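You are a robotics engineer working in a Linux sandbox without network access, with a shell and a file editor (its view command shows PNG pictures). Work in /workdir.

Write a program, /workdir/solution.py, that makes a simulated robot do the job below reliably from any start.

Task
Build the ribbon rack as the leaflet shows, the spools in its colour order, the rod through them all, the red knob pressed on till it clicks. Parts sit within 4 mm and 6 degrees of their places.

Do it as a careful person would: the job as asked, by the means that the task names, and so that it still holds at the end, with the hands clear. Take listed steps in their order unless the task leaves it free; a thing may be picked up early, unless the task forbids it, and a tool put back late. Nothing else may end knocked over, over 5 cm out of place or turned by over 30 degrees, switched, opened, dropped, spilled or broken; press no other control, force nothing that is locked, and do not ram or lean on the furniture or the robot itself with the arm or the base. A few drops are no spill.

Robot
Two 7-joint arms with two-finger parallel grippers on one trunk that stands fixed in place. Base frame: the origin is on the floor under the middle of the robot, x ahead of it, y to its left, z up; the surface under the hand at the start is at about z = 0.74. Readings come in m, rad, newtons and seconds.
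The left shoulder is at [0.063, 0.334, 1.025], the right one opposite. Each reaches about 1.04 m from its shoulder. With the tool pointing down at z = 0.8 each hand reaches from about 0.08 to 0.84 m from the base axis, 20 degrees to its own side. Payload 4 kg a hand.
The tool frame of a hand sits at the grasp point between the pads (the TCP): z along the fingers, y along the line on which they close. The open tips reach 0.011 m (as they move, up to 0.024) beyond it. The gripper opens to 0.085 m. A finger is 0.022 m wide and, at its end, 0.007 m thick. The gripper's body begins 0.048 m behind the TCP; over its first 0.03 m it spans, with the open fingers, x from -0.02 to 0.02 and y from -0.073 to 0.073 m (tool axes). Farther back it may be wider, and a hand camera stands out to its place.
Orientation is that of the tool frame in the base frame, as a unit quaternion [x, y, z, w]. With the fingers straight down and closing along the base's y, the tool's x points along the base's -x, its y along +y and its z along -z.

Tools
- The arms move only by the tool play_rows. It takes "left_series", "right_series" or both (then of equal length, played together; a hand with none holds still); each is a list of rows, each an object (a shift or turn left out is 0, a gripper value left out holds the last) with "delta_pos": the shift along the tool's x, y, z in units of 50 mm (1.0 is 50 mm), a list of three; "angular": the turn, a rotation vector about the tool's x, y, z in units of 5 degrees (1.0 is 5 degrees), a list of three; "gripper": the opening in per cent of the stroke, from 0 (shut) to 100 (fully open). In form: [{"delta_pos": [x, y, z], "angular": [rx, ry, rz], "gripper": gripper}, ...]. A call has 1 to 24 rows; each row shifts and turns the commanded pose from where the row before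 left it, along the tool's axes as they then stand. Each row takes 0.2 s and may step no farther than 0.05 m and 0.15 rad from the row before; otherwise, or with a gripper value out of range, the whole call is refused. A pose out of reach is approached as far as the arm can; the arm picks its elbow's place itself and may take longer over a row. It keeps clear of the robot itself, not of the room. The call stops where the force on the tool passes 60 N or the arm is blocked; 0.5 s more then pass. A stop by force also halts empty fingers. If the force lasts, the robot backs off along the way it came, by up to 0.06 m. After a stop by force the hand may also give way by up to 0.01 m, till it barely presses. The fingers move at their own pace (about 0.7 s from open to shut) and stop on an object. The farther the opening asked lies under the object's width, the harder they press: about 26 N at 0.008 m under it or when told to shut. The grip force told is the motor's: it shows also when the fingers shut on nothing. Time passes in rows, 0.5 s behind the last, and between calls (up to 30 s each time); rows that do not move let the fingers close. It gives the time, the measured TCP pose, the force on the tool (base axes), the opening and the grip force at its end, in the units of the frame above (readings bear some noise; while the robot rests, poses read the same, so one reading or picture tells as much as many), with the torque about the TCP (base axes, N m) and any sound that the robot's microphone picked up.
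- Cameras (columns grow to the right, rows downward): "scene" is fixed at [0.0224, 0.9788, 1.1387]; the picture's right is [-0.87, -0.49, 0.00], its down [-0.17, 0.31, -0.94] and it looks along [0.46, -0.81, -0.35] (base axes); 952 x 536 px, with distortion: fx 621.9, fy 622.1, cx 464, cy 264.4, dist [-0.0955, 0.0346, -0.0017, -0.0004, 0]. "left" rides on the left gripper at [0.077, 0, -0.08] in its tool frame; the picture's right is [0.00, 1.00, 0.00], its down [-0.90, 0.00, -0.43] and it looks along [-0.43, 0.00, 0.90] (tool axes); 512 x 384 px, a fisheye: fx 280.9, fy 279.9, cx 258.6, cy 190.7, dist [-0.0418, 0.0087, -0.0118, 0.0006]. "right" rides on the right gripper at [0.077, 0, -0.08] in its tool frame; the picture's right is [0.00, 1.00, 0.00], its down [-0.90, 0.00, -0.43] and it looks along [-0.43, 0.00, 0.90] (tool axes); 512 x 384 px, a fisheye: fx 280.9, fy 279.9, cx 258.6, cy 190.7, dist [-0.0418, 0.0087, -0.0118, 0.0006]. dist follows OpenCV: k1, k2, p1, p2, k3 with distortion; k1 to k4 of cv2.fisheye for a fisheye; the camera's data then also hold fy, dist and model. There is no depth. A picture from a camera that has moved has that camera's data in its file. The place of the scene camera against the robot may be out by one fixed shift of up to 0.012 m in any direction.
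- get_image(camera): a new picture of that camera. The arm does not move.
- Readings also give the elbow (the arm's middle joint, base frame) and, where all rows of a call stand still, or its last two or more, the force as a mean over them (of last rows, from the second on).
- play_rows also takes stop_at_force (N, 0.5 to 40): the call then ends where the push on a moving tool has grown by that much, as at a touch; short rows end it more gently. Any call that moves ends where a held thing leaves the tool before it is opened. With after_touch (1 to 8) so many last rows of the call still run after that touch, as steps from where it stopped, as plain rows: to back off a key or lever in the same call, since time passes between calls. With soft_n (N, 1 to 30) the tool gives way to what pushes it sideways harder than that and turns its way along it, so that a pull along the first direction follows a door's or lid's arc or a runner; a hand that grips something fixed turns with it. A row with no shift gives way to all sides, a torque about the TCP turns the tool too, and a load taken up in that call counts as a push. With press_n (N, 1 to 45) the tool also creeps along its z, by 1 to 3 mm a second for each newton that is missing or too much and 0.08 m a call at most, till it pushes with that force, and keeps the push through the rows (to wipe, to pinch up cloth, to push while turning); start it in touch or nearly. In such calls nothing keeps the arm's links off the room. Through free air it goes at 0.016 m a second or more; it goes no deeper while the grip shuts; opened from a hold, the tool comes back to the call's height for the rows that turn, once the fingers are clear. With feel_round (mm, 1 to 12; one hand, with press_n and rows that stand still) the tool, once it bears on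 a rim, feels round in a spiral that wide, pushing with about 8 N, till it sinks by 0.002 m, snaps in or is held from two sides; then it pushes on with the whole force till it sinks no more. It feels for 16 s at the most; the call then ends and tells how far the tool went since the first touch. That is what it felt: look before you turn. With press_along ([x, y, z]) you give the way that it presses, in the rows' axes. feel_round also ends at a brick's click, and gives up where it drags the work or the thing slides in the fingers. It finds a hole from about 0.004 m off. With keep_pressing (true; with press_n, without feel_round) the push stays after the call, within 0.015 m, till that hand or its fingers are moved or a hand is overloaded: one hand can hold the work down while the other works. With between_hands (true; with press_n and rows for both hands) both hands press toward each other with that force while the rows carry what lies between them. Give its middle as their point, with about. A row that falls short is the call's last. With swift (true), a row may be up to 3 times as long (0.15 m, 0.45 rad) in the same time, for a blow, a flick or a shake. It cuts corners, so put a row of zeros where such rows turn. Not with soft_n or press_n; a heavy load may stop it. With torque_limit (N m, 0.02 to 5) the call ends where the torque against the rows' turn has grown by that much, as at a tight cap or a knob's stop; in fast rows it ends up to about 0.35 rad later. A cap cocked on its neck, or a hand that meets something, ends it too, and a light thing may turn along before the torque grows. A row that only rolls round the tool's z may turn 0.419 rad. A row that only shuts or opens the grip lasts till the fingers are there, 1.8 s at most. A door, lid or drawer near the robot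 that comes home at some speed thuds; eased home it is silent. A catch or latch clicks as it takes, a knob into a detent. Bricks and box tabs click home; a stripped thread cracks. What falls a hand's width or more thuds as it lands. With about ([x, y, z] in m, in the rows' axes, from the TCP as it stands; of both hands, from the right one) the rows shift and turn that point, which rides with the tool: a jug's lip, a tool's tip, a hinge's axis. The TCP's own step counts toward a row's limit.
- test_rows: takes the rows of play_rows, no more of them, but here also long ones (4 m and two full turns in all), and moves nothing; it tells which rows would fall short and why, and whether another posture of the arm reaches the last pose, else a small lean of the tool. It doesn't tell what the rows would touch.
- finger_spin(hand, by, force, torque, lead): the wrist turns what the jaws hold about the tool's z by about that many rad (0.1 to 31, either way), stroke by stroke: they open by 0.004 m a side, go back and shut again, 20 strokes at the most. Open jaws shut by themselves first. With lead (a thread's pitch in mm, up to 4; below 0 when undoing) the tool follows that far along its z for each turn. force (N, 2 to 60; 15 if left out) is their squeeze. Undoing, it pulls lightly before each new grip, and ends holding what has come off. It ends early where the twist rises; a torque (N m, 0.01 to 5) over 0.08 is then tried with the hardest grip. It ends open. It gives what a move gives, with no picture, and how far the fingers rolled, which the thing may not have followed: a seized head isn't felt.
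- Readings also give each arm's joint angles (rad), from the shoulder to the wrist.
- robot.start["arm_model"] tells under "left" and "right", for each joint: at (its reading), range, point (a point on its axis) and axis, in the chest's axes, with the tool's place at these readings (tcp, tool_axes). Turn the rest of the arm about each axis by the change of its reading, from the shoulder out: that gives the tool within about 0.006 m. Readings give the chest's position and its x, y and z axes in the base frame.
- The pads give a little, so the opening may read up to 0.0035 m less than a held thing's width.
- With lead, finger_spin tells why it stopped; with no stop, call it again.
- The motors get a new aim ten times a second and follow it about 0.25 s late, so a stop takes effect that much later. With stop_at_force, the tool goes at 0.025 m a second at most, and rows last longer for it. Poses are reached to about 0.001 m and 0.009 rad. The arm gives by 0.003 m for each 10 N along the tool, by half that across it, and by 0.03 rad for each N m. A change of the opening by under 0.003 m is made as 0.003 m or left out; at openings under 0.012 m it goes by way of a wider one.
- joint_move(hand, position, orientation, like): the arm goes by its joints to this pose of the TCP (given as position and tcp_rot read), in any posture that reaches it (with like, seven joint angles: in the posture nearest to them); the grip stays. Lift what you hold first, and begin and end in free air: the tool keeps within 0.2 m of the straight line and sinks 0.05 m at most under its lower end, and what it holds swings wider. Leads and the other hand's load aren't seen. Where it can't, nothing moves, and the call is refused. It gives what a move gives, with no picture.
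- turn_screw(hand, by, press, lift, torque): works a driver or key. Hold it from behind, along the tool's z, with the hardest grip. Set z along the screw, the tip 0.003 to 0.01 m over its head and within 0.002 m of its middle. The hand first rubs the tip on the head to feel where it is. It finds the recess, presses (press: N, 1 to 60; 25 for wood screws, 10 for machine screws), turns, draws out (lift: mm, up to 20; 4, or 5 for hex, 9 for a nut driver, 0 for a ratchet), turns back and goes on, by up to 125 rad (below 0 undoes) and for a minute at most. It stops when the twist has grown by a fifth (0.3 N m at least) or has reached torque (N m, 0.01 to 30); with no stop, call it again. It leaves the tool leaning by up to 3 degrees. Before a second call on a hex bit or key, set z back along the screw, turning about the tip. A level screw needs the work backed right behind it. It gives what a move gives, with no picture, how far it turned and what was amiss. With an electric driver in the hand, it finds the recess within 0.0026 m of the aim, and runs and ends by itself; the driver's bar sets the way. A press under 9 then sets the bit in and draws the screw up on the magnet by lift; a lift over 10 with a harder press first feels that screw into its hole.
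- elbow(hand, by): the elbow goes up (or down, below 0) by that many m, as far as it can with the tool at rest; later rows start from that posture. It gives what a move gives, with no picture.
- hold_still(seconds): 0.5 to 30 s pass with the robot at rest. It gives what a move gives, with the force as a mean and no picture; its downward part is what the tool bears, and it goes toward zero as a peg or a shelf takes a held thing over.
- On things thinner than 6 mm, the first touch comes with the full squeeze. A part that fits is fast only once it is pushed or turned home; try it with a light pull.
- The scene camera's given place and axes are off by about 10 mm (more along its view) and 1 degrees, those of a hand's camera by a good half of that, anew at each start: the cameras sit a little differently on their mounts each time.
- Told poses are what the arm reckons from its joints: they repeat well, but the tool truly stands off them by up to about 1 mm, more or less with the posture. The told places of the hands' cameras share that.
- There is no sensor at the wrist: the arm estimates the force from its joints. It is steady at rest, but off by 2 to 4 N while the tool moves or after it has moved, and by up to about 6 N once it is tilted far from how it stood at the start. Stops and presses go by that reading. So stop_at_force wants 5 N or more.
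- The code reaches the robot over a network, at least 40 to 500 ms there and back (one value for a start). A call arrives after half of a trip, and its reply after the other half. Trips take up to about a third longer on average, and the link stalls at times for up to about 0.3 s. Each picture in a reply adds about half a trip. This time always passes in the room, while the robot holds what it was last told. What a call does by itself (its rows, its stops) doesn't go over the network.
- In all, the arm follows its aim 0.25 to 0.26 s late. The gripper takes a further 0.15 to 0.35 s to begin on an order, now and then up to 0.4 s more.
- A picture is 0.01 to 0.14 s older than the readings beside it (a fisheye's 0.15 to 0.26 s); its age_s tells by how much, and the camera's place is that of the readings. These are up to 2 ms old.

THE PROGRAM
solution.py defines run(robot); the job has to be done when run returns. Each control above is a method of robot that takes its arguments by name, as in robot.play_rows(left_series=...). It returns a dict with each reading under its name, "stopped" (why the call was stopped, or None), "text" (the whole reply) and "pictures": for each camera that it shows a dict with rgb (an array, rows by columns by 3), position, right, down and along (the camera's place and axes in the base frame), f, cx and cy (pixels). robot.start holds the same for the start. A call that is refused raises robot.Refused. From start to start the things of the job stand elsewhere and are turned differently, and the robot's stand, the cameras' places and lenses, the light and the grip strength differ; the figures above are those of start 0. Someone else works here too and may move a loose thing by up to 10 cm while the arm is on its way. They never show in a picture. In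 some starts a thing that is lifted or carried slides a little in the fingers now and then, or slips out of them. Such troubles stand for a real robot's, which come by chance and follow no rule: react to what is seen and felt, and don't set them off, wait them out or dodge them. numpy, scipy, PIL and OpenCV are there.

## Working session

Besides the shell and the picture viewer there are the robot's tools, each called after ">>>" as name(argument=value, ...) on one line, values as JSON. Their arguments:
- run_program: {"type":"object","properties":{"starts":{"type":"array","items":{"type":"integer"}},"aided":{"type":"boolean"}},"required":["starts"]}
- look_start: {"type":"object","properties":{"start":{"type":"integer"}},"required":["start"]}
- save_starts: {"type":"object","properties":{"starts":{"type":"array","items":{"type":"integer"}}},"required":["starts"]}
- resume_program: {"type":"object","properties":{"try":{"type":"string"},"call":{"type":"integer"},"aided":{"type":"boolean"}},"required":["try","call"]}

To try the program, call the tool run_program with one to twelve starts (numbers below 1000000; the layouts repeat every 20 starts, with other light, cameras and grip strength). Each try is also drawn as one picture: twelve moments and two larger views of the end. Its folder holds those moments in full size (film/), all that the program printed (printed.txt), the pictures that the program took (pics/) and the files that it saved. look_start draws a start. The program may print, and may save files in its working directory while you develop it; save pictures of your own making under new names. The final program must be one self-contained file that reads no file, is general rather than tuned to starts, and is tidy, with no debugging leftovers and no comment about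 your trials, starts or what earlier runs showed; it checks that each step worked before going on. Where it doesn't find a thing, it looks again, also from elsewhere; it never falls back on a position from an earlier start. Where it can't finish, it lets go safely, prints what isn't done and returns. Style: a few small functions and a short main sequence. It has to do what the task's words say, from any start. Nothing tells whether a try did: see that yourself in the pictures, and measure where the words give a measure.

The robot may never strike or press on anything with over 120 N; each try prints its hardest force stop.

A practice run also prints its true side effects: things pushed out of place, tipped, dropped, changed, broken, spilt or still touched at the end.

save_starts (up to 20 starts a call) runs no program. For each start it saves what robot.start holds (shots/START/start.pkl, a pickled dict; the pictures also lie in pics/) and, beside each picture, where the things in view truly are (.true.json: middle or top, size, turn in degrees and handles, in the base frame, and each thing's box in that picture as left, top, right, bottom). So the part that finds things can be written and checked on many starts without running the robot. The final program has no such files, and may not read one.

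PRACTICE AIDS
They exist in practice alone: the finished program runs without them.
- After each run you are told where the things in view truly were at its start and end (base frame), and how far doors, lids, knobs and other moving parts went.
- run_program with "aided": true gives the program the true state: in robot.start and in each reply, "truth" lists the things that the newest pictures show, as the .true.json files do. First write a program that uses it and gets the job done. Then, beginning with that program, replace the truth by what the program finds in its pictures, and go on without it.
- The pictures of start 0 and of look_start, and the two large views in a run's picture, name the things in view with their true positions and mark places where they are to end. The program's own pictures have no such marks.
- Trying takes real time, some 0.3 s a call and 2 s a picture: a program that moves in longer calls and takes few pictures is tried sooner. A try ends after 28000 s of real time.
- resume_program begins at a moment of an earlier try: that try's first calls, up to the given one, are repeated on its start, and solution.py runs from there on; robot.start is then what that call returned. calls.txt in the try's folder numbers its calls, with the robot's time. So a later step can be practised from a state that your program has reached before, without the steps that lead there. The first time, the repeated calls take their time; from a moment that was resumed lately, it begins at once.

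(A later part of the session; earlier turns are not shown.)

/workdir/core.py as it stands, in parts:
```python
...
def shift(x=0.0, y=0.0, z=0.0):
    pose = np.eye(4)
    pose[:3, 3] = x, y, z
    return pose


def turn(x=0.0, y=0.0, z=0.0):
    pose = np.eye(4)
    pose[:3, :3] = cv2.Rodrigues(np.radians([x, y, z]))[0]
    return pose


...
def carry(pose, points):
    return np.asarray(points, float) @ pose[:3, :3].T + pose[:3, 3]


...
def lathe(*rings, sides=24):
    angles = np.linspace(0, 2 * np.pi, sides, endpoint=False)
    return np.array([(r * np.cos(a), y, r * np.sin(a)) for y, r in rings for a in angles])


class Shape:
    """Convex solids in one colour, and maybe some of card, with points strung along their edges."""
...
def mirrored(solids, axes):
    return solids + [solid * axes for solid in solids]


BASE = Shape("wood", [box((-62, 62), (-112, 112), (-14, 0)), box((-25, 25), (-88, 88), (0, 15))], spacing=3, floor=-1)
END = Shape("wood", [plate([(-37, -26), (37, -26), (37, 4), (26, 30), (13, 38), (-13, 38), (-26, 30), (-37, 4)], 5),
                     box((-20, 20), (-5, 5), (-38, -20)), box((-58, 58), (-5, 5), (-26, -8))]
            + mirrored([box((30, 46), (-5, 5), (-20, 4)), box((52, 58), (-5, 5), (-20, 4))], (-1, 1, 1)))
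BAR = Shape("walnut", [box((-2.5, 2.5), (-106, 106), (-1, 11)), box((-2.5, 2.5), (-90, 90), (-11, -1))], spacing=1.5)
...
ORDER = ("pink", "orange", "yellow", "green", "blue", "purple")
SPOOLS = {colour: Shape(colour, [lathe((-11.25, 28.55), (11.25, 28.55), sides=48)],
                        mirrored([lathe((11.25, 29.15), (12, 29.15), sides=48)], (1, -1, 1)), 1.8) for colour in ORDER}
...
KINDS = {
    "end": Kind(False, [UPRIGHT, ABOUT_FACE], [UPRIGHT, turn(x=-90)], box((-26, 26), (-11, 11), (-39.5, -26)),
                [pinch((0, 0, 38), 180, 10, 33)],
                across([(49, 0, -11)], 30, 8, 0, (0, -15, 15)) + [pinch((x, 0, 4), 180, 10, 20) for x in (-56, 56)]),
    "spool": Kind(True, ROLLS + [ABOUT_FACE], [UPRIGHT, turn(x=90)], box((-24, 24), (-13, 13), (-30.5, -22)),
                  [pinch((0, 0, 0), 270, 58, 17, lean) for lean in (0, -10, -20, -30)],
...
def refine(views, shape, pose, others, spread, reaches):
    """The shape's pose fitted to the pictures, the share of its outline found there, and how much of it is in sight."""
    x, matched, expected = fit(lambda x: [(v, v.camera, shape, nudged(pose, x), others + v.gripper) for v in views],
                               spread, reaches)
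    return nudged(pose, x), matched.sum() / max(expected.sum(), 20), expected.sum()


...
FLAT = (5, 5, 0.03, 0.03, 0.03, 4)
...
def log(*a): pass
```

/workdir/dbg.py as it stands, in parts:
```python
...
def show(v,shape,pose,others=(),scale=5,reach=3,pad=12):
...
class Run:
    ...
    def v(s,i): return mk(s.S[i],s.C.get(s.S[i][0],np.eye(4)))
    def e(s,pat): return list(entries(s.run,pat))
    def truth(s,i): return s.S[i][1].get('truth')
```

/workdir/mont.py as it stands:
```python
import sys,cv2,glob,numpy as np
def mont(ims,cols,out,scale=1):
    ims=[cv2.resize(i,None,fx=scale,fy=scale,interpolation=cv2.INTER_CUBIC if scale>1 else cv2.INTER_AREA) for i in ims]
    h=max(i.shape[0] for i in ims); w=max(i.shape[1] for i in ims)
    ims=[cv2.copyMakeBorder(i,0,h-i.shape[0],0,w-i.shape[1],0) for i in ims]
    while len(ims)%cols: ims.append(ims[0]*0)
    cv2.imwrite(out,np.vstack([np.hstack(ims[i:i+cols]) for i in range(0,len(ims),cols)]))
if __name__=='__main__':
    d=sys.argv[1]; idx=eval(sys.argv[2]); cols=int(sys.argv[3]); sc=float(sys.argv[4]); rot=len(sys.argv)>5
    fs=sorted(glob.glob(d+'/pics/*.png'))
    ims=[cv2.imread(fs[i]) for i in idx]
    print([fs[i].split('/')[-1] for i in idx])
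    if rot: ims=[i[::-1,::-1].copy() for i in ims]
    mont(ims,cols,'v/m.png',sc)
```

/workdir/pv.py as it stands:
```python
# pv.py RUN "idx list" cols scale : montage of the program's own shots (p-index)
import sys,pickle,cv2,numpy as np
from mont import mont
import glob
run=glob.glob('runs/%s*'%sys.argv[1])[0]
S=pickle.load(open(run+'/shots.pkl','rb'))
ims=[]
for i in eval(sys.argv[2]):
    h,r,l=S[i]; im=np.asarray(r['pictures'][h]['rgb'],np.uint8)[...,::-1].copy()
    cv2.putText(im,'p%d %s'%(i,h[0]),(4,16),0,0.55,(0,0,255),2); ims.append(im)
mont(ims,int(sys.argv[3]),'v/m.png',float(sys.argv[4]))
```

```bash
cd /workdir && cat > t31.py <<'E'
from dbg import *
import sys
for run in sys.argv[1:]:
    R=Run(run); last=None
    for i in range(len(R.S)):
        t=[t for t in R.truth(i) or [] if 'leaf' in t['name']]
        if t and (t[0]['centre'],t[0]['yaw'])!=last: last=(t[0]['centre'],t[0]['yaw']); print(run,i,last)
E
OMP_NUM_THREADS=1 python t31.py 020_start39 019_start34; sed -n '541,560p' runs/020_start39/trace.txt | cut -c1-150; sed -n '22,28p' runs/020_start46/trace.txt | cut -c1-250; python pv.py 020_start39 "[117,140,124,148]" 2 1.5; cp v/m.png v/m2.png;  python pv.py 020_start46 "[5,11,17]" 3 1.2
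```

```text
020_start39 1 ([0.802, 0.081, 0.873], -97.0)
020_start39 47 ([0.803, 0.081, 0.873], -97.0)
020_start39 60 ([0.808, 0.082, 0.873], -96.0)
019_start34 1 ([0.708, 0.074, 0.873], -91.0)
019_start34 65 ([0.712, 0.074, 0.873], -91.0)
019_start34 71 ([0.716, 0.074, 0.873], -91.0)
019_start34 76 ([0.72, 0.075, 0.873], -90.0)
541 picture p137 left
542 t899.1 l [490.7 590.3 988.8] [1.0, 0.0, -0.003, 0.005] F[0.1, -2.7, 0.1] w0.0851  
543 t903.3 r [542.6 231.9 867] [0.724, 0.686, 0.066, -0.037] F[-0.5, 0.2, -0.2] w0.0847  
544 t905.0 r [542.8 233.3 862.3] [0.724, 0.686, 0.065, -0.037] F[-0.4, 0.4, 0.7] w0.0847  
545 picture p138 right
546 t907.2 r [545 236.4 815.3] [0.721, 0.689, 0.064, -0.036] F[-1.4, -0.3, 0.2] w0.0388  
547 picture p139 right
548 t908.6 r [546.4 235.6 812] [0.721, 0.689, 0.064, -0.036] F[-1.3, -0.3, 0.5] w0.0388  
549 t909.6 r [545 236.6 812.6] [0.721, 0.689, 0.065, -0.037] F[-0.7, -0.1, 0.5] w0.0388  
550 t910.5 r [545.6 236.8 811.4] [0.721, 0.689, 0.064, -0.036] F[-0.8, 0.1, 1.1] w0.0388  
551 t911.7 r [545.7 235.9 812.6] [0.721, 0.689, 0.065, -0.037] F[-1.0, -0.1, 1.0] w0.0388  
552 t914.3 r [548.1 241.5 770.5] [0.721, 0.689, 0.064, -0.036] F[-0.3, 0.1, 0.7] w0.0388 {'stop_at_force': 7.0} 
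553 t915.8 r [548.2 241.6 772] [0.721, 0.689, 0.07, -0.036] F[0.0, -0.1, 2.9] w0.022  
554 t917.1 l [489 539.8 989.9] [1.0, -0.001, -0.002, 0.004] F[-1.6, -1.1, -0.4] w0.0851  
555 t918.8 r [546.7 241.4 868.2] [0.721, 0.688, 0.066, -0.037] F[0.8, 0.2, -0.3] w0.022  
556 t922.1 r [431.6 29.6 919.3] [1.0, 0.001, 0.0, -0.003] F[0.4, 0.2, 0.2] w0.022  
557 t924.6 r [430.3 30.4 920.7] [0.866, -0.001, 0.0, -0.5] F[-2.1, -0.7, -0.6] w0.022  
558 t928.6 l [491.2 71.2 1007.1] [0.991, -0.001, -0.003, 0.131] F[0.8, -1.5, 0.7] w0.0851  
559 picture p140 left
560 t933.0 r [490.8 -229.8 988.3] [1.0, 0.001, -0.002, -0.003] F[-0.3, 0.2, 0.0] w0.022  
22 t36.1 l [479 136 829.2] [1.0, 0.0, 0.0, -0.001] F[-1.0, 0.3, -3.6] w0.0853  
23 picture p9 left
24 t39.2 l [579.6 85.5 884.3] [0.708, 0.707, 0.002, 0.002] F[-0.7, 1.3, -2.0] w0.0853  
25 picture p10 left
26 t40.5 l [478.8 126.4 904.4] [0.709, 0.705, 0.002, 0.003] F[-2.1, -0.3, -2.0] w0.0853  
27 picture p11 left
28 t44.3 l [491.2 391.1 989.3] [1.0, -0.001, 0.002, 0.0] F[1.6, 1.3, -2.0] w0.0853  
```

View /workdir/v/m2.png

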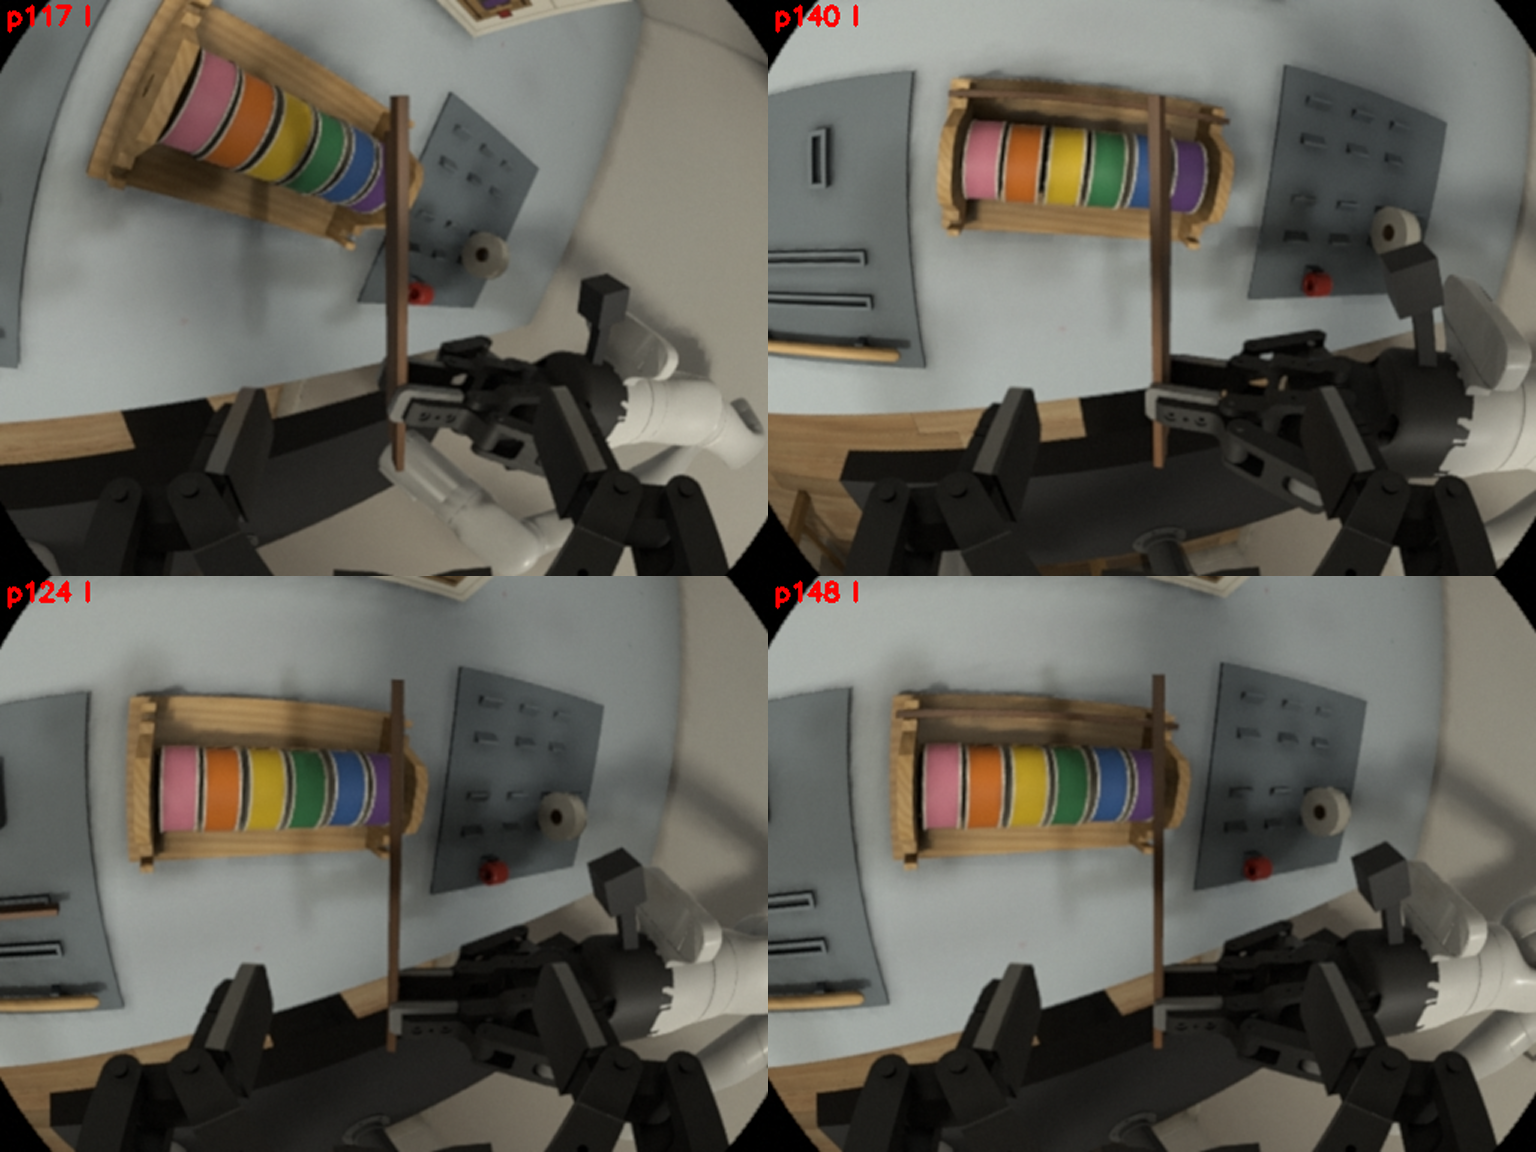

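View /workdir/v/m.png

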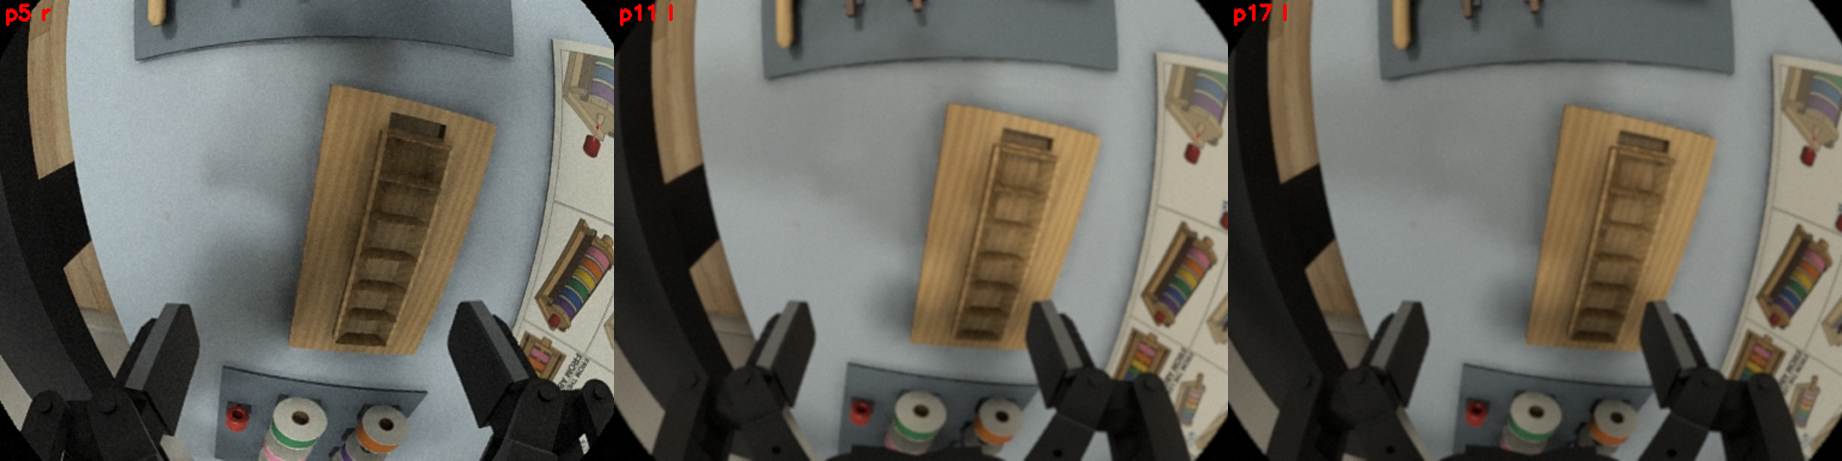

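```bash
cd /workdir && cat > t32.py <<'E'
from dbg import *
R=Run('020_start46')
ims=[show(R.v(i),BASE,shift(*p,754)@turn(z=h),scale=3,reach=5) for i,p,h in ((5,(547.6,74.2),-8.83),(11,(545.7,75.8),-8.78),(17,(545.7,75.8),-8.78))]
H=max(i.shape[0] for i in ims); cv2.imwrite('v/m.png',np.hstack([np.pad(i,((0,H-i.shape[0]),(0,0),(0,0))) for i in ims]))
print([R.S[i][1]['pictures'][R.S[i][0]]['age_s'] for i in (5,11,17)])
E
OMP_NUM_THREADS=1 python t32.py; grep -a -h calib runs/01[789]*/log.txt runs/020*/log.txt | sed 's/<.*//; s/\[[^]]*\]//' | awk '{$1="";$2="";$3="";print}' | awk -F'[][]' '{n=split($4,a," "); m=0; for(i=1;i<=n;i++) if(a[i]>m) m=a[i]; if (m>12) print}'
```

```text
[0.204, 0.222, 0.225]
   right [188 156 230 139 230 169] [1 0 0 41 0 0]
   left [81 230 200 203 230 164] [0 0 20 0 0 0]
   left [141 157 222 146 210 163] [0 0 0 36 0 0]
   right [189 230 227 167 211 116] [0 0 3 0 1 41]
   left [156 156 226 185 215 39] [1 0 0 0 0 52]
```

View /workdir/v/m.png

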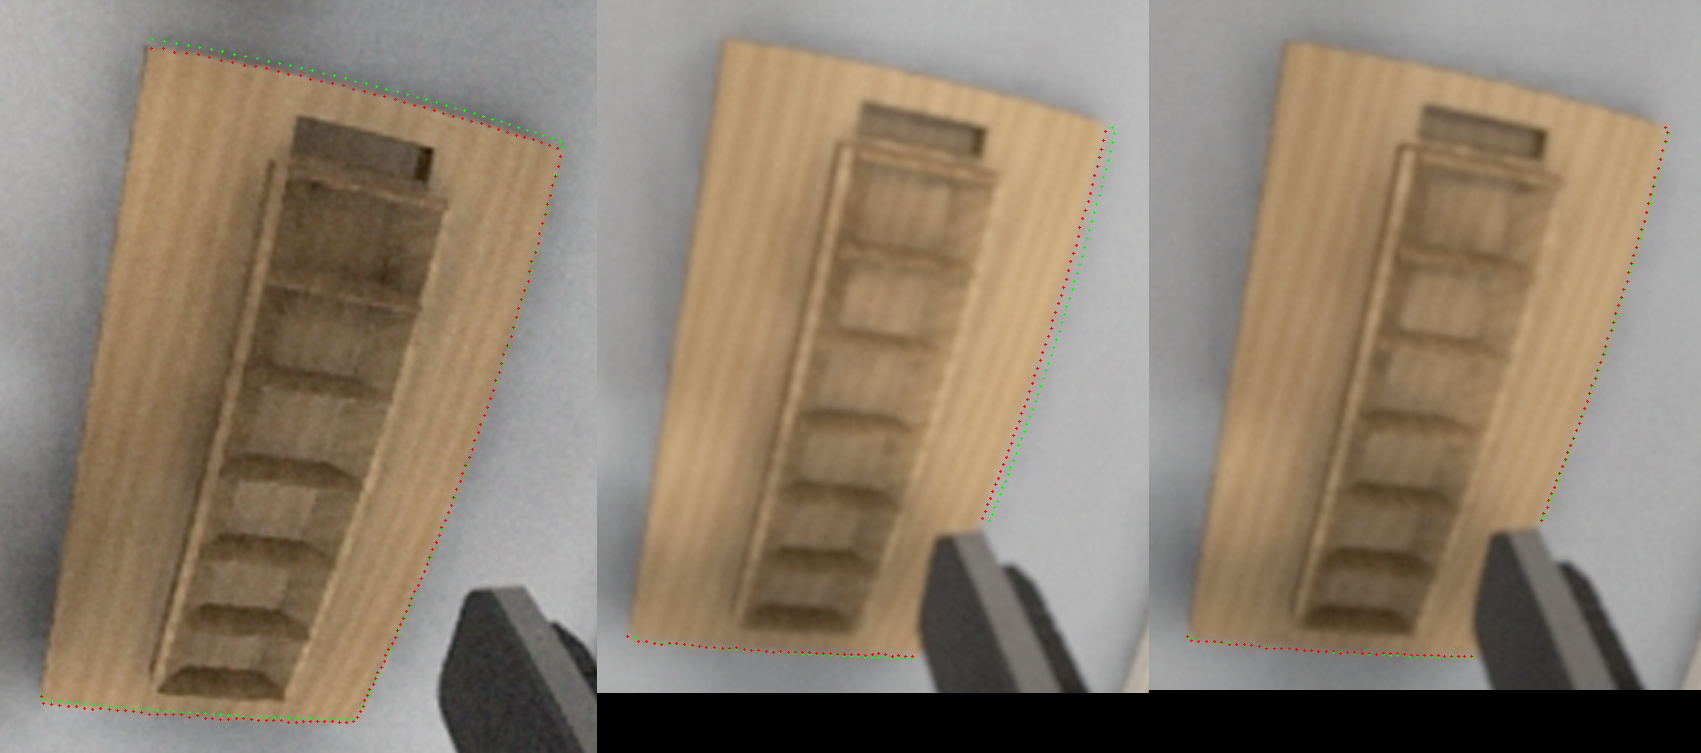

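```bash
cd /workdir && f(){ grep -a -v -e hang -e cand -e stored runs/$1/log.txt | awk -v a=$2 -v b=$3 '{n=substr($1,2)+0} n>=a&&n<=b' | grep -v "${4:-check}" | cut -c1-190; echo; }; f 020_start42 245 272; f 020_start43 415 432 "check [^o]"; f 020_start46 317 345; f 020_start39 657 745 | grep -v 'base 0.9\|base 1.0'
```

```text
#247 p63 pick blue spool 0.93 87 [-0.26 -0.51 0 0.65] <330.0 -355.8 775.0 h-10.70>{blue ribb [330, -355, 775] y169.0 t90}
#249 p64 pick blue spool 0.90 84 [-0.06 -0.5 0 -0.27] <329.9 -356.2 775.0 h-10.97>{blue ribb [330, -355, 775] y169.0 t90}
#253 p64 gripped right 57.50 [0.56 0.01 0.26 0.05 0.48 -0.67]
#258 p65 measure blue spool [0.01 0.65 0.03 0 -0.27 0.46] [0.23 0.01 -0.11] [90 111 0 0] [102 111 0 0] [-0.65 -0.01 -0.73 0.27 -0 0.46]
#267 p65 down blue spool [1.02 0.61 14.81 0.38 -0.18 0.32]
#268 p65 felt round blue spool [3.08 3.52 0.12 0.69 -0.51 0.31]

#417 p101 base 1.00 109 [-0.93 0.65 0.19] <537.3 178.2 754.0 h1.02>{ribbon ra [538, 177, 754] y-89.0 t0}
#417 p101    check orange spool 1 0.50 106 0.87 10.26 [-1.24 -3.51 -9.51 0.12 -0.24 -0.85]
#417 p101 TROUBLE? doubt ['orange spool', 'yellow spool']
#419 p102    check orange spool 2 0.47 215 0.65 6.28 [0.13 -0.79 -5.5 3.64 0.04 -0.35]
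#419 p102 TROUBLE? doubt ['orange spool']
#421 p103    check orange spool 3 0.51 322 0.71 7.00 [-0.63 -1.43 -6.31 2.46 -1.09 -0.71]
#421 p103 TROUBLE? unseated orange spool |
#424 p104 base 0.97 108 [-0.09 0.52 -0.11] <537.2 178.7 754.0 h0.91>{ribbon ra [538, 177, 754] y-89.0 t0}
#424 p104 TROUBLE? doubt ['yellow spool', 'purple spool']

#319 p79 base 1.00 172 [0.78 -0.59 -0.22] <545.7 76.9 754.0 h-8.62>{ribbon ra [545, 76, 754] y-98.0 t0}
#319 p79 TROUBLE? doubt ['orange spool']
#321 p80 grasp near bar 0.75 left True 16 [5.52 -5.57 0] 92.81 [0 16 20.99]
#323 p81 pick near bar 0.09 153 [-4.99 -0.03 -0.51 0.84] <708.1 138.3 827.9 h-176.08>{ribbon ra [800, 61, 873] y-85.0 t0}
#323 p81 TROUBLE fit_part near bar it is not where it was |
#325 p82 base 1.00 171 [-0.37 0.64 0.01] <545.4 77.6 754.0 h-8.61>{ribbon ra [545, 76, 754] y-98.0 t0}
#325 p82 TROUBLE? doubt ['orange spool']
#333 p86 identify near bar 0.60 <463.4 389.3 784.9 h-1.52>{guide bar [432, 367, 757] y-88.0 t0} [0.03 1 0.05]
#339 p89 identify near bar 0.89 <429.7 367.7 756.0 h1.76>{guide bar [432, 367, 757] y-88.0 t0} [-0.03 1 0]
#339 p89 grasp near bar -6.32 left True 16 [-0 -0 0] -88.09 [0 16 20.99]
#341 p90 pick near bar 0.91 407 [-1.52 -1.05 0 -0.03] <431.1 367.0 757.0 h1.89>{guide bar [432, 367, 757] y-88.0 t0}
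#343 p91 pick near bar 0.90 408 [0.99 0.66 0 0.03] <432.1 367.7 757.0 h1.91>{guide bar [432, 367, 757] y-88.0 t0}

#658 p167 rod False [0.13 36.59 2.04 -0.45 0 -0.36]
#660 p168 rod True [0.31 17.94 1.66 -0.05 0.28 -0.34]
#661 p169 TROUBLE fit_part rod it does not go through |spool rod [535, 91, 784] y176.0 t89; rack leafle [808, 82, 873] y-96.0 t0
#666 p170 TROUBLE? doubt ['purple spool']
#675 p174 measure rod [-0.45 -0.02 0.88 0.01 -0.72 0.27] [0.04 0.01 -0.11] [54 203 25 5 21 0 20 18 0 49 59 8] [91 205 29 8 21 0 48 30 15 58 79 13] [-0.09 -2.33 -2.75 0.25 -0.09 -0.21]
#686 p175 rod False [-0.17 203.98 -0.45 0.16 -0.12 -0.25]
#688 p176 rod False [0.17 180.54 0.28 0.19 0.3 -0.29]
#690 p177 rod False [0.04 149.72 0.06 0.2 0.14 -0.21]
#692 p178 rod False [0.3 119.22 0.86 0.2 0.14 -0.31]
#694 p179 rod False [-0.25 90.14 1.36 0.2 0.14 -0.35]
#696 p180 rod False [-0.75 59.43 1.48 0.19 0.3 -0.38]
#698 p181 rod False [0.11 34.91 1.23 0.12 0.21 -0.34]
#700 p182 rod False [-0.18 14.64 0.78 0.14 0.07 -0.23]
#702 p183 rod False [0.67 -0.15 1.58 0.14 0.07 -0.21]
#714 p187 bore -12.00 0.97 <402.9 -162.0 765.9 h83.18>{red end k [402, -163, 765] y29.0 t90} [-0.84 0.1 0.53]
#714 p187 grasp knob 35.86 right True 16 [6.4 36.67 -0] -9.90 [-0 -4.66 18.94]
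#717 p188 pick knob 0.61 71 [0.46 -1.73 1.09 1.86] <403.5 -161.9 765.9 h82.30>{red end k [402, -163, 765] y29.0 t90}
#719 p189 pick knob 0.59 71 [-0.11 -1.08 0.68 1.47] <404.8 -162.1 765.9 h84.04>{red end k [402, -163, 765] y29.0 t90}
#724 p189 gripped right 23.90 [0.34 -0.13 -1.53 -1.26 0.31 1.48]
#727 p189 TROUBLE fit_part knob the fingers did not close on it |
#737 p193 identify knob 0.82 <402.0 -161.3 766.5 h-5.36>{red end k [402, -162, 765] y96.0 t90} [0.09 0.99 -0.04]
#739 p194 bore 12.00 0.59 <402.3 -162.4 765.0 h-5.90>{red end k [402, -162, 765] y96.0 t90} [0.1 0.99 0]
#739 p194 grasp knob -0.71 right True 16 [4.97 -0.54 0] -96.18 [-0 -4.66 18.94]
#741 p195 pick knob 0.96 48 [0.41 -1.53 0 0.66] <401.9 -162.4 765.0 h-5.52>{red end k [402, -162, 765] y96.0 t90}
#743 p196 pick knob 0.90 48 [0.21 -1.18 0 1.03] <401.7 -162.0 765.0 h-5.15>{red end k [402, -162, 765] y96.0 t90}
```

```bash
cd /workdir && grep -a -e 'cand red' -e 'identify knob' runs/020_start39/log.txt | head -8 | cut -c1-170; echo; grep -a -e 'cand walnut' -e 'identify .* bar' -e 'moved' runs/020_start46/log.txt | head -20 | cut -c1-170; echo; grep -a -h -m1 'identify knob' runs/01[789]*/log.txt runs/020*/log.txt | cut -d' ' -f5- | cut -c1-150
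```

```text
#130 p39    cand red 0.75 [865 2687 0 0] <400.5 -162.6 766.2 h-5.06>{red end k [400, -163, 765] y85.0 t90}
#130 p39    cand red 0.78 [860 2689 0 0] <400.5 -162.6 766.1 h-4.58>{red end k [400, -163, 765] y85.0 t90}
#130 p39    cand red 0.59 [728 2652 0 0] <399.6 -160.2 764.6 h-119.66>{red end k [400, -163, 765] y85.0 t90}
#130 p39    cand red 0.67 [852 2681 0 0] <400.9 -160.0 766.4 h166.19>{red end k [400, -163, 765] y85.0 t90}
#130 p39    cand red 0.79 [717 2612 0 0] <401.5 -162.0 765.9 h80.10>{red end k [400, -163, 765] y85.0 t90}
#130 p39 identify knob 0.79 <401.5 -162.0 765.9 h80.10>{red end k [400, -163, 765] y85.0 t90} [-0.83 0.15 0.53]
#737 p193    cand red 0.50 [551 2304 0 0] <402.8 -158.7 765.7 h81.15>{red end k [402, -162, 765] y96.0 t90}
#737 p193    cand red 0.82 [530 2506 0 0] <402.0 -161.3 766.5 h-5.36>{red end k [402, -162, 765] y96.0 t90}

#49 p21    cand walnut 0.86 [1178 6461 0 0] <474.5 370.2 756.8 h2.07>{guide bar [477, 368, 757] y-88.0 t0}
#49 p21    cand walnut 0.87 [1173 6451 0 0] <474.6 369.9 756.8 h-177.96>{guide bar [477, 368, 757] y-88.0 t0}
#49 p21    cand walnut 0.71 [1541 6613 0 405] <427.9 370.0 754.8 h2.83>{guide bar [433, 367, 757] y-88.0 t0}
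#49 p21    cand walnut 0.76 [1504 6598 0 412] <427.8 369.8 754.7 h-177.09>{guide bar [433, 367, 757] y-88.0 t0}
#49 p21    cand walnut 0.48 [74 157 0 4309] <729.8 106.1 752.9 h14.00>{ribbon ra [546, 75, 754] y-99.0 t0}
#49 p21 identify far bar 0.87 <474.6 369.9 756.8 h-177.96>{guide bar [477, 368, 757] y-88.0 t0} [0.04 -1 0]
#49 p21    cand walnut 0.71 [1541 6613 0 405] <427.9 370.0 754.8 h2.83>{guide bar [433, 367, 757] y-88.0 t0}
#49 p21    cand walnut 0.76 [1504 6598 0 412] <427.8 369.8 754.7 h-177.09>{guide bar [433, 367, 757] y-88.0 t0}
#49 p21    cand walnut 0.48 [74 157 0 4309] <729.8 106.1 752.9 h14.00>{ribbon ra [546, 75, 754] y-99.0 t0}
#49 p21    cand walnut 0.70 [51 134 0 5262] <723.6 140.8 802.7 h-164.36>{ribbon ra [546, 75, 754] y-99.0 t0}
#49 p21    cand walnut 0.85 [112 197 0 5423] <703.1 138.0 827.9 h3.08>{ribbon ra [546, 75, 754] y-99.0 t0}
#49 p21 identify near bar 0.85 <703.1 138.0 827.9 h3.08>{ribbon ra [546, 75, 754] y-99.0 t0} [-0.05 0.99 0.09]
#333 p86    cand walnut 0.44 [1855 2359 0 10603] <460.6 375.3 787.6 h-172.49>{guide bar [432, 367, 757] y-88.0 t0}
#333 p86    cand walnut 0.60 [1417 2108 0 7652] <463.4 389.3 784.9 h-1.52>{guide bar [432, 367, 757] y-88.0 t0}
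#333 p86    cand walnut 0.45 [1406 2359 0 13661] <433.6 353.2 767.6 h-174.52>{guide bar [432, 367, 757] y-88.0 t0}
#333 p86    cand walnut 0.00 [30 1268 0 13134] <529.5 88.2 749.5 h131.66>{ribbon ra [545, 76, 754] y-98.0 t0}
#333 p86    cand walnut 0.50 [876 1524 0 7287] <432.4 428.7 770.2 h177.19>{guide bar [432, 367, 757] y-88.0 t0}
#333 p86 identify near bar 0.60 <463.4 389.3 784.9 h-1.52>{guide bar [432, 367, 757] y-88.0 t0} [0.03 1 0.05]
#339 p89    cand walnut 0.89 [1230 6227 0 0] <429.7 367.7 756.0 h1.76>{guide bar [432, 367, 757] y-88.0 t0}
#339 p89 identify near bar 0.89 <429.7 367.7 756.0 h1.76>{guide bar [432, 367, 757] y-88.0 t0} [-0.03 1 0]

0.90 <380.6 -118.0 765.9 h15.59>{red end k [381, -118, 765] y106.0 t90} [-0.27 0.96 0]
0.88 <296.6 -57.1 765.4 h-4.38>{red end k [299, -57, 765] y86.0 t90} [0.08 1 0]
0.91 <374.6 -214.5 766.6 h14.19>{red end k [375, -215, 765] y103.0 t90} [-0.25 0.97 -0.03]
0.85 <292.4 -194.8 766.0 h-7.38>{red end k [294, -195, 765] y80.0 t90} [0.13 0.99 -0.07]
0.86 <335.8 -180.2 765.1 h6.23>{red end k [336, -181, 765] y97.0 t90} [-0.11 0.99 0.02]
0.84 <342.1 -201.1 765.7 h15.33>{red end k [342, -199, 765] y108.0 t90} [-0.26 0.96 0.05]
0.80 <403.8 -142.9 765.5 h-5.42>{red end k [404, -145, 765] y77.0 t90} [0.09 0.98 -0.19]
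0.88 <389.3 -180.3 763.6 h1.65>{red end k [390, -179, 765] y93.0 t90} [-0.03 1 0.03]
0.80 <300.0 -156.4 765.7 h-2.80>{red end k [300, -157, 765] y90.0 t90} [0.05 1 0.02]
0.83 <306.3 -212.2 765.9 h-4.10>{red end k [306, -210, 765] y85.0 t90} [0.07 1 -0.02]
0.75 <275.0 -182.1 763.3 h23.89>{red end k [277, -182, 765] y113.0 t90} [-0.4 0.91 -0.03]
0.85 <330.6 -157.4 762.9 h14.57>{red end k [331, -158, 765] y105.0 t90} [-0.25 0.97 -0.03]
0.82 <322.7 -157.5 765.1 h-12.46>{red end k [323, -156, 765] y78.0 t90} [0.22 0.98 -0.01]
0.84 <329.0 -227.0 765.2 h10.96>{red end k [330, -228, 765] y102.0 t90} [-0.19 0.98 0.09]
0.79 <401.5 -162.0 765.9 h80.10>{red end k [400, -163, 765] y85.0 t90} [-0.83 0.15 0.53]
0.84 <297.6 -57.9 766.0 h-4.49>{red end k [299, -57, 765] y86.0 t90} [0.08 1 -0.01]
0.70 <372.2 -212.8 767.0 h10.59>{red end k [375, -215, 765] y103.0 t90} [-0.18 0.98 -0.1]
0.90 <293.9 -195.4 765.9 h-11.97>{red end k [294, -195, 765] y80.0 t90} [0.21 0.98 0.02]
0.86 <380.9 -118.7 766.1 h16.89>{red end k [381, -118, 765] y106.0 t90} [-0.29 0.96 -0.03]
0.90 <335.1 -181.8 765.5 h4.94>{red end k [336, -181, 765] y97.0 t90} [-0.09 1 0.03]
0.82 <342.5 -201.0 766.6 h15.40>{red end k [342, -199, 765] y108.0 t90} [-0.27 0.96 0.03]
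0.87 <404.8 -146.7 765.8 h-11.39>{red end k [404, -145, 765] y77.0 t90} [0.2 0.98 -0.05]
```

```bash
cd /workdir && cat > t33.py <<'E'
from dbg import *
R=Run('020_start43'); base=shift(537.3,178.2,754)@turn(z=1.02)
P={c:(SPOOLS[c],base@shift(0,72.5-29*i,29.5)) for i,c in enumerate(ORDER)}
rest=[(BASE,base)]+[(END,base@shift(0,y,26)) for y in (-96,96)]+[(BAR,base@shift(x,0,19)) for x in (49,-49)]
ims=[show(R.v(i),*P['orange'],rest+[p for c,p in P.items() if c!='orange'],scale=5,reach=3,pad=20) for i in (101,102,103)]
H=max(i.shape[0] for i in ims); cv2.imwrite('v/m.png',np.hstack([np.pad(i,((0,H-i.shape[0]),(0,0),(0,0))) for i in ims]))
print([(t['name'][:6],carry(np.linalg.inv(base),np.array(t['centre'])*1000)) for t in R.truth(102) if 'spool' in t['name']])
E
OMP_NUM_THREADS=1 python t33.py; grep -a -c doubt runs/020*/log.txt
```

```text
[('pink r', array([ 1.98, 71.78, 29.  ])), ('orange', array([ 1.44, 41.78, 29.  ])), ('yellow', array([ 0.95, 13.79, 28.  ])), ('green ', array([  1.43, -15.23,  29.  ])), ('blue r', array([  0.91, -44.22,  29.  ])), ('purple', array([  0.4 , -73.22,  29.  ])), ('spool ', array([-144.37,  278.41,   10.  ])), ('white ', array([ -74.81, -364.93,   21.  ])), ('ribbon', array([ -54.15, -328.29,   -4.  ]))]
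runs/020_start39/log.txt:9
runs/020_start40/log.txt:11
runs/020_start41/log.txt:2
runs/020_start42/log.txt:9
runs/020_start43/log.txt:12
runs/020_start44/log.txt:11
runs/020_start45/log.txt:3
runs/020_start46/log.txt:12
```

View /workdir/v/m.png

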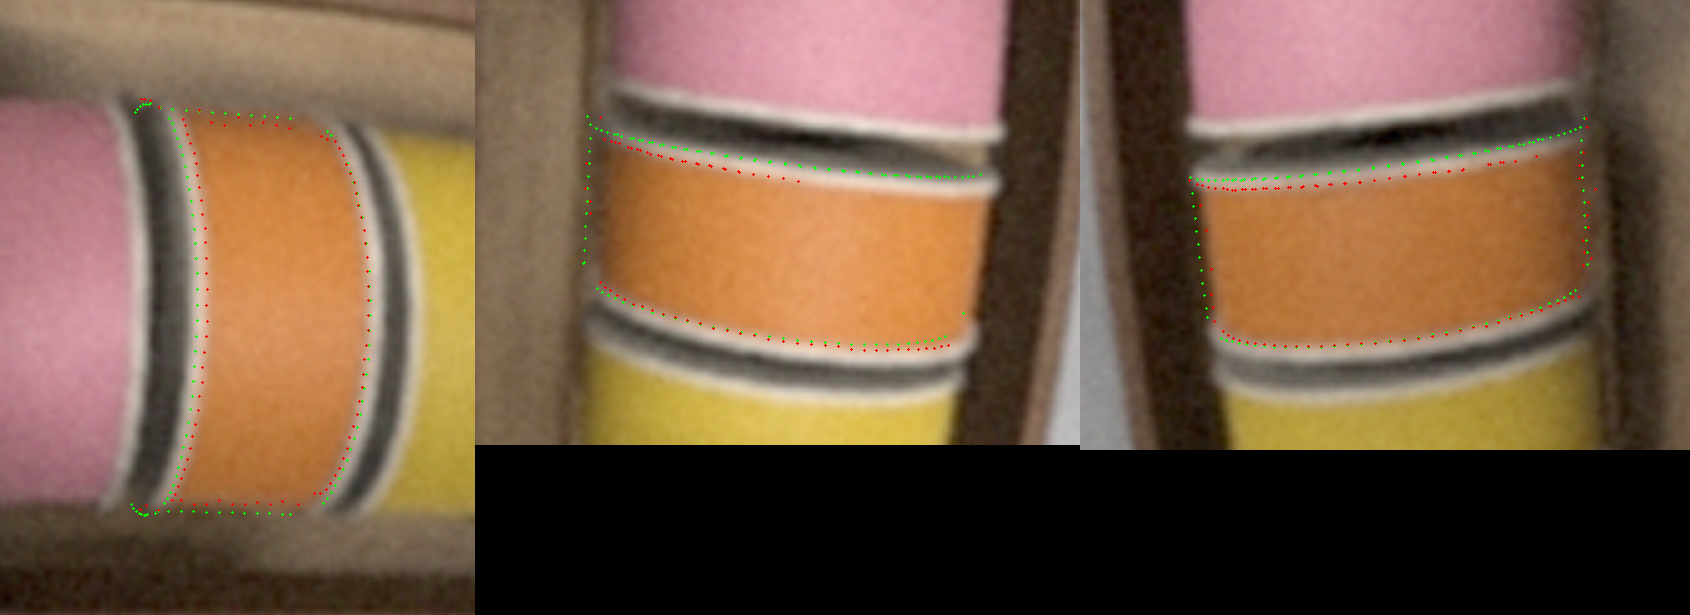

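```bash
cd /workdir && cat > t34.py <<'E'
from dbg import *
import re
def mk_sp(c,w,r): return Shape(c,[lathe((-w,r),(w,r),sides=48)],mirrored([lathe((w,29.15),(12,29.15),sides=48)],(1,-1,1)),1.8)
V=[(11.25,28.55),(10.9,28.55),(10.6,28.55),(10.3,28.55),(10.9,28.0),(10.6,28.0)]
SH={v:{c:mk_sp(c,*v) for c in ORDER} for v in V}
for run in ['020_start43','020_start40','020_start45','020_start46','018_start20','018_start25']:
    R=Run(run)
    B=[e for e in R.e(' base ') if 'TROUB' not in e[2]]
    g=[int(l.split()[1][1:]) for l in open('runs/%s/log.txt'%run) if 'grasp far bar' in l][0]
    Bs=[b for b in B if b[0]<=g][-2:]
    picks=[(i,p,l.split()[3]) for i,p,l in R.e(' pick ') if 'spool' in l.split()[4] and abs(p[2,3]-775)<.2][1::2][:6]
    vs={i:R.v(i) for i in [b[0] for b in Bs]+[p[0] for p in picks]}
    out=[]
    for v in V:
        S=SH[v]; a=[];b=[]
        for i,base,_ in Bs:
            P={c:(S[c],base@shift(0,72.5-29*k,29.5)) for k,c in enumerate(ORDER)}
            rest=[(BASE,base)]+[(END,base@shift(0,y,26)) for y in (-96,96)]
            for c in ORDER:
                o=rest+[p for d,p in P.items() if d!=c]
                s=refine([vs[i]],*P[c],o,(1,1,.3,1,1,1),(3,2))[1]; q=refine([vs[i]],*P[c],o,(5,)*6,(4,2,2))[0]
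                a.append((s,q[2,3]-783))
        for i,p,c in picks:
            h=[(Shape('grey',[KINDS['spool'].holder]),p)]
            b.append((refine([vs[i]],S[c],p,h,FLAT,(3,2))[1],refine([vs[i]],S[c],p,h,(5,)*6,(3,2,2))[0][2,3]-775))
        out.append('%.2f %5.1f/%.2f %4.1f'%(*np.mean(a,0),*np.mean(b,0)))
    print(run,' | '.join(out))
E
OMP_NUM_THREADS=1 python t34.py
```

```text
020_start43 0.72  -2.2/0.91 -0.2 | 0.78  -1.6/0.95  0.2 | 0.76  -0.3/0.93  1.1 | 0.77   0.7/0.81  1.5 | 0.81   0.6/0.96  0.9 | 0.81   1.3/0.82  1.2
020_start40 0.74  -2.7/0.90 -0.0 | 0.79  -2.4/0.95  0.7 | 0.78  -0.5/0.84  1.3 | 0.79   0.6/0.75  1.5 | 0.83  -0.2/0.84  1.0 | 0.82   0.7/0.78  1.2
020_start45 0.76  -2.2/0.82  0.8 | 0.81  -1.9/0.89  1.3 | 0.81  -0.8/0.78  1.7 | 0.82   0.7/0.69  1.8 | 0.85   0.6/0.80  1.5 | 0.85   1.4/0.76  1.6
020_start46 0.69  -2.4/0.87 -0.2 | 0.78  -1.7/0.93  0.2 | 0.76  -0.4/0.91  0.5 | 0.77   1.0/0.77  0.7 | 0.80   0.4/0.89  0.3 | 0.82   1.2/0.81  0.5
018_start20 0.75  -2.7/0.93  0.1 | 0.79  -2.3/0.96  0.6 | 0.80  -0.8/0.89  1.2 | 0.79   0.6/0.77  1.4 | 0.84   0.1/0.85  1.1 | 0.84   0.9/0.77  1.2
018_start25 0.72  -3.0/0.85  0.5 | 0.78  -2.4/0.89  1.0 | 0.78  -1.2/0.75  1.5 | 0.78   0.7/0.67  1.7 | 0.86  -0.2/0.74  1.5 | 0.85   0.5/0.69  1.6
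```

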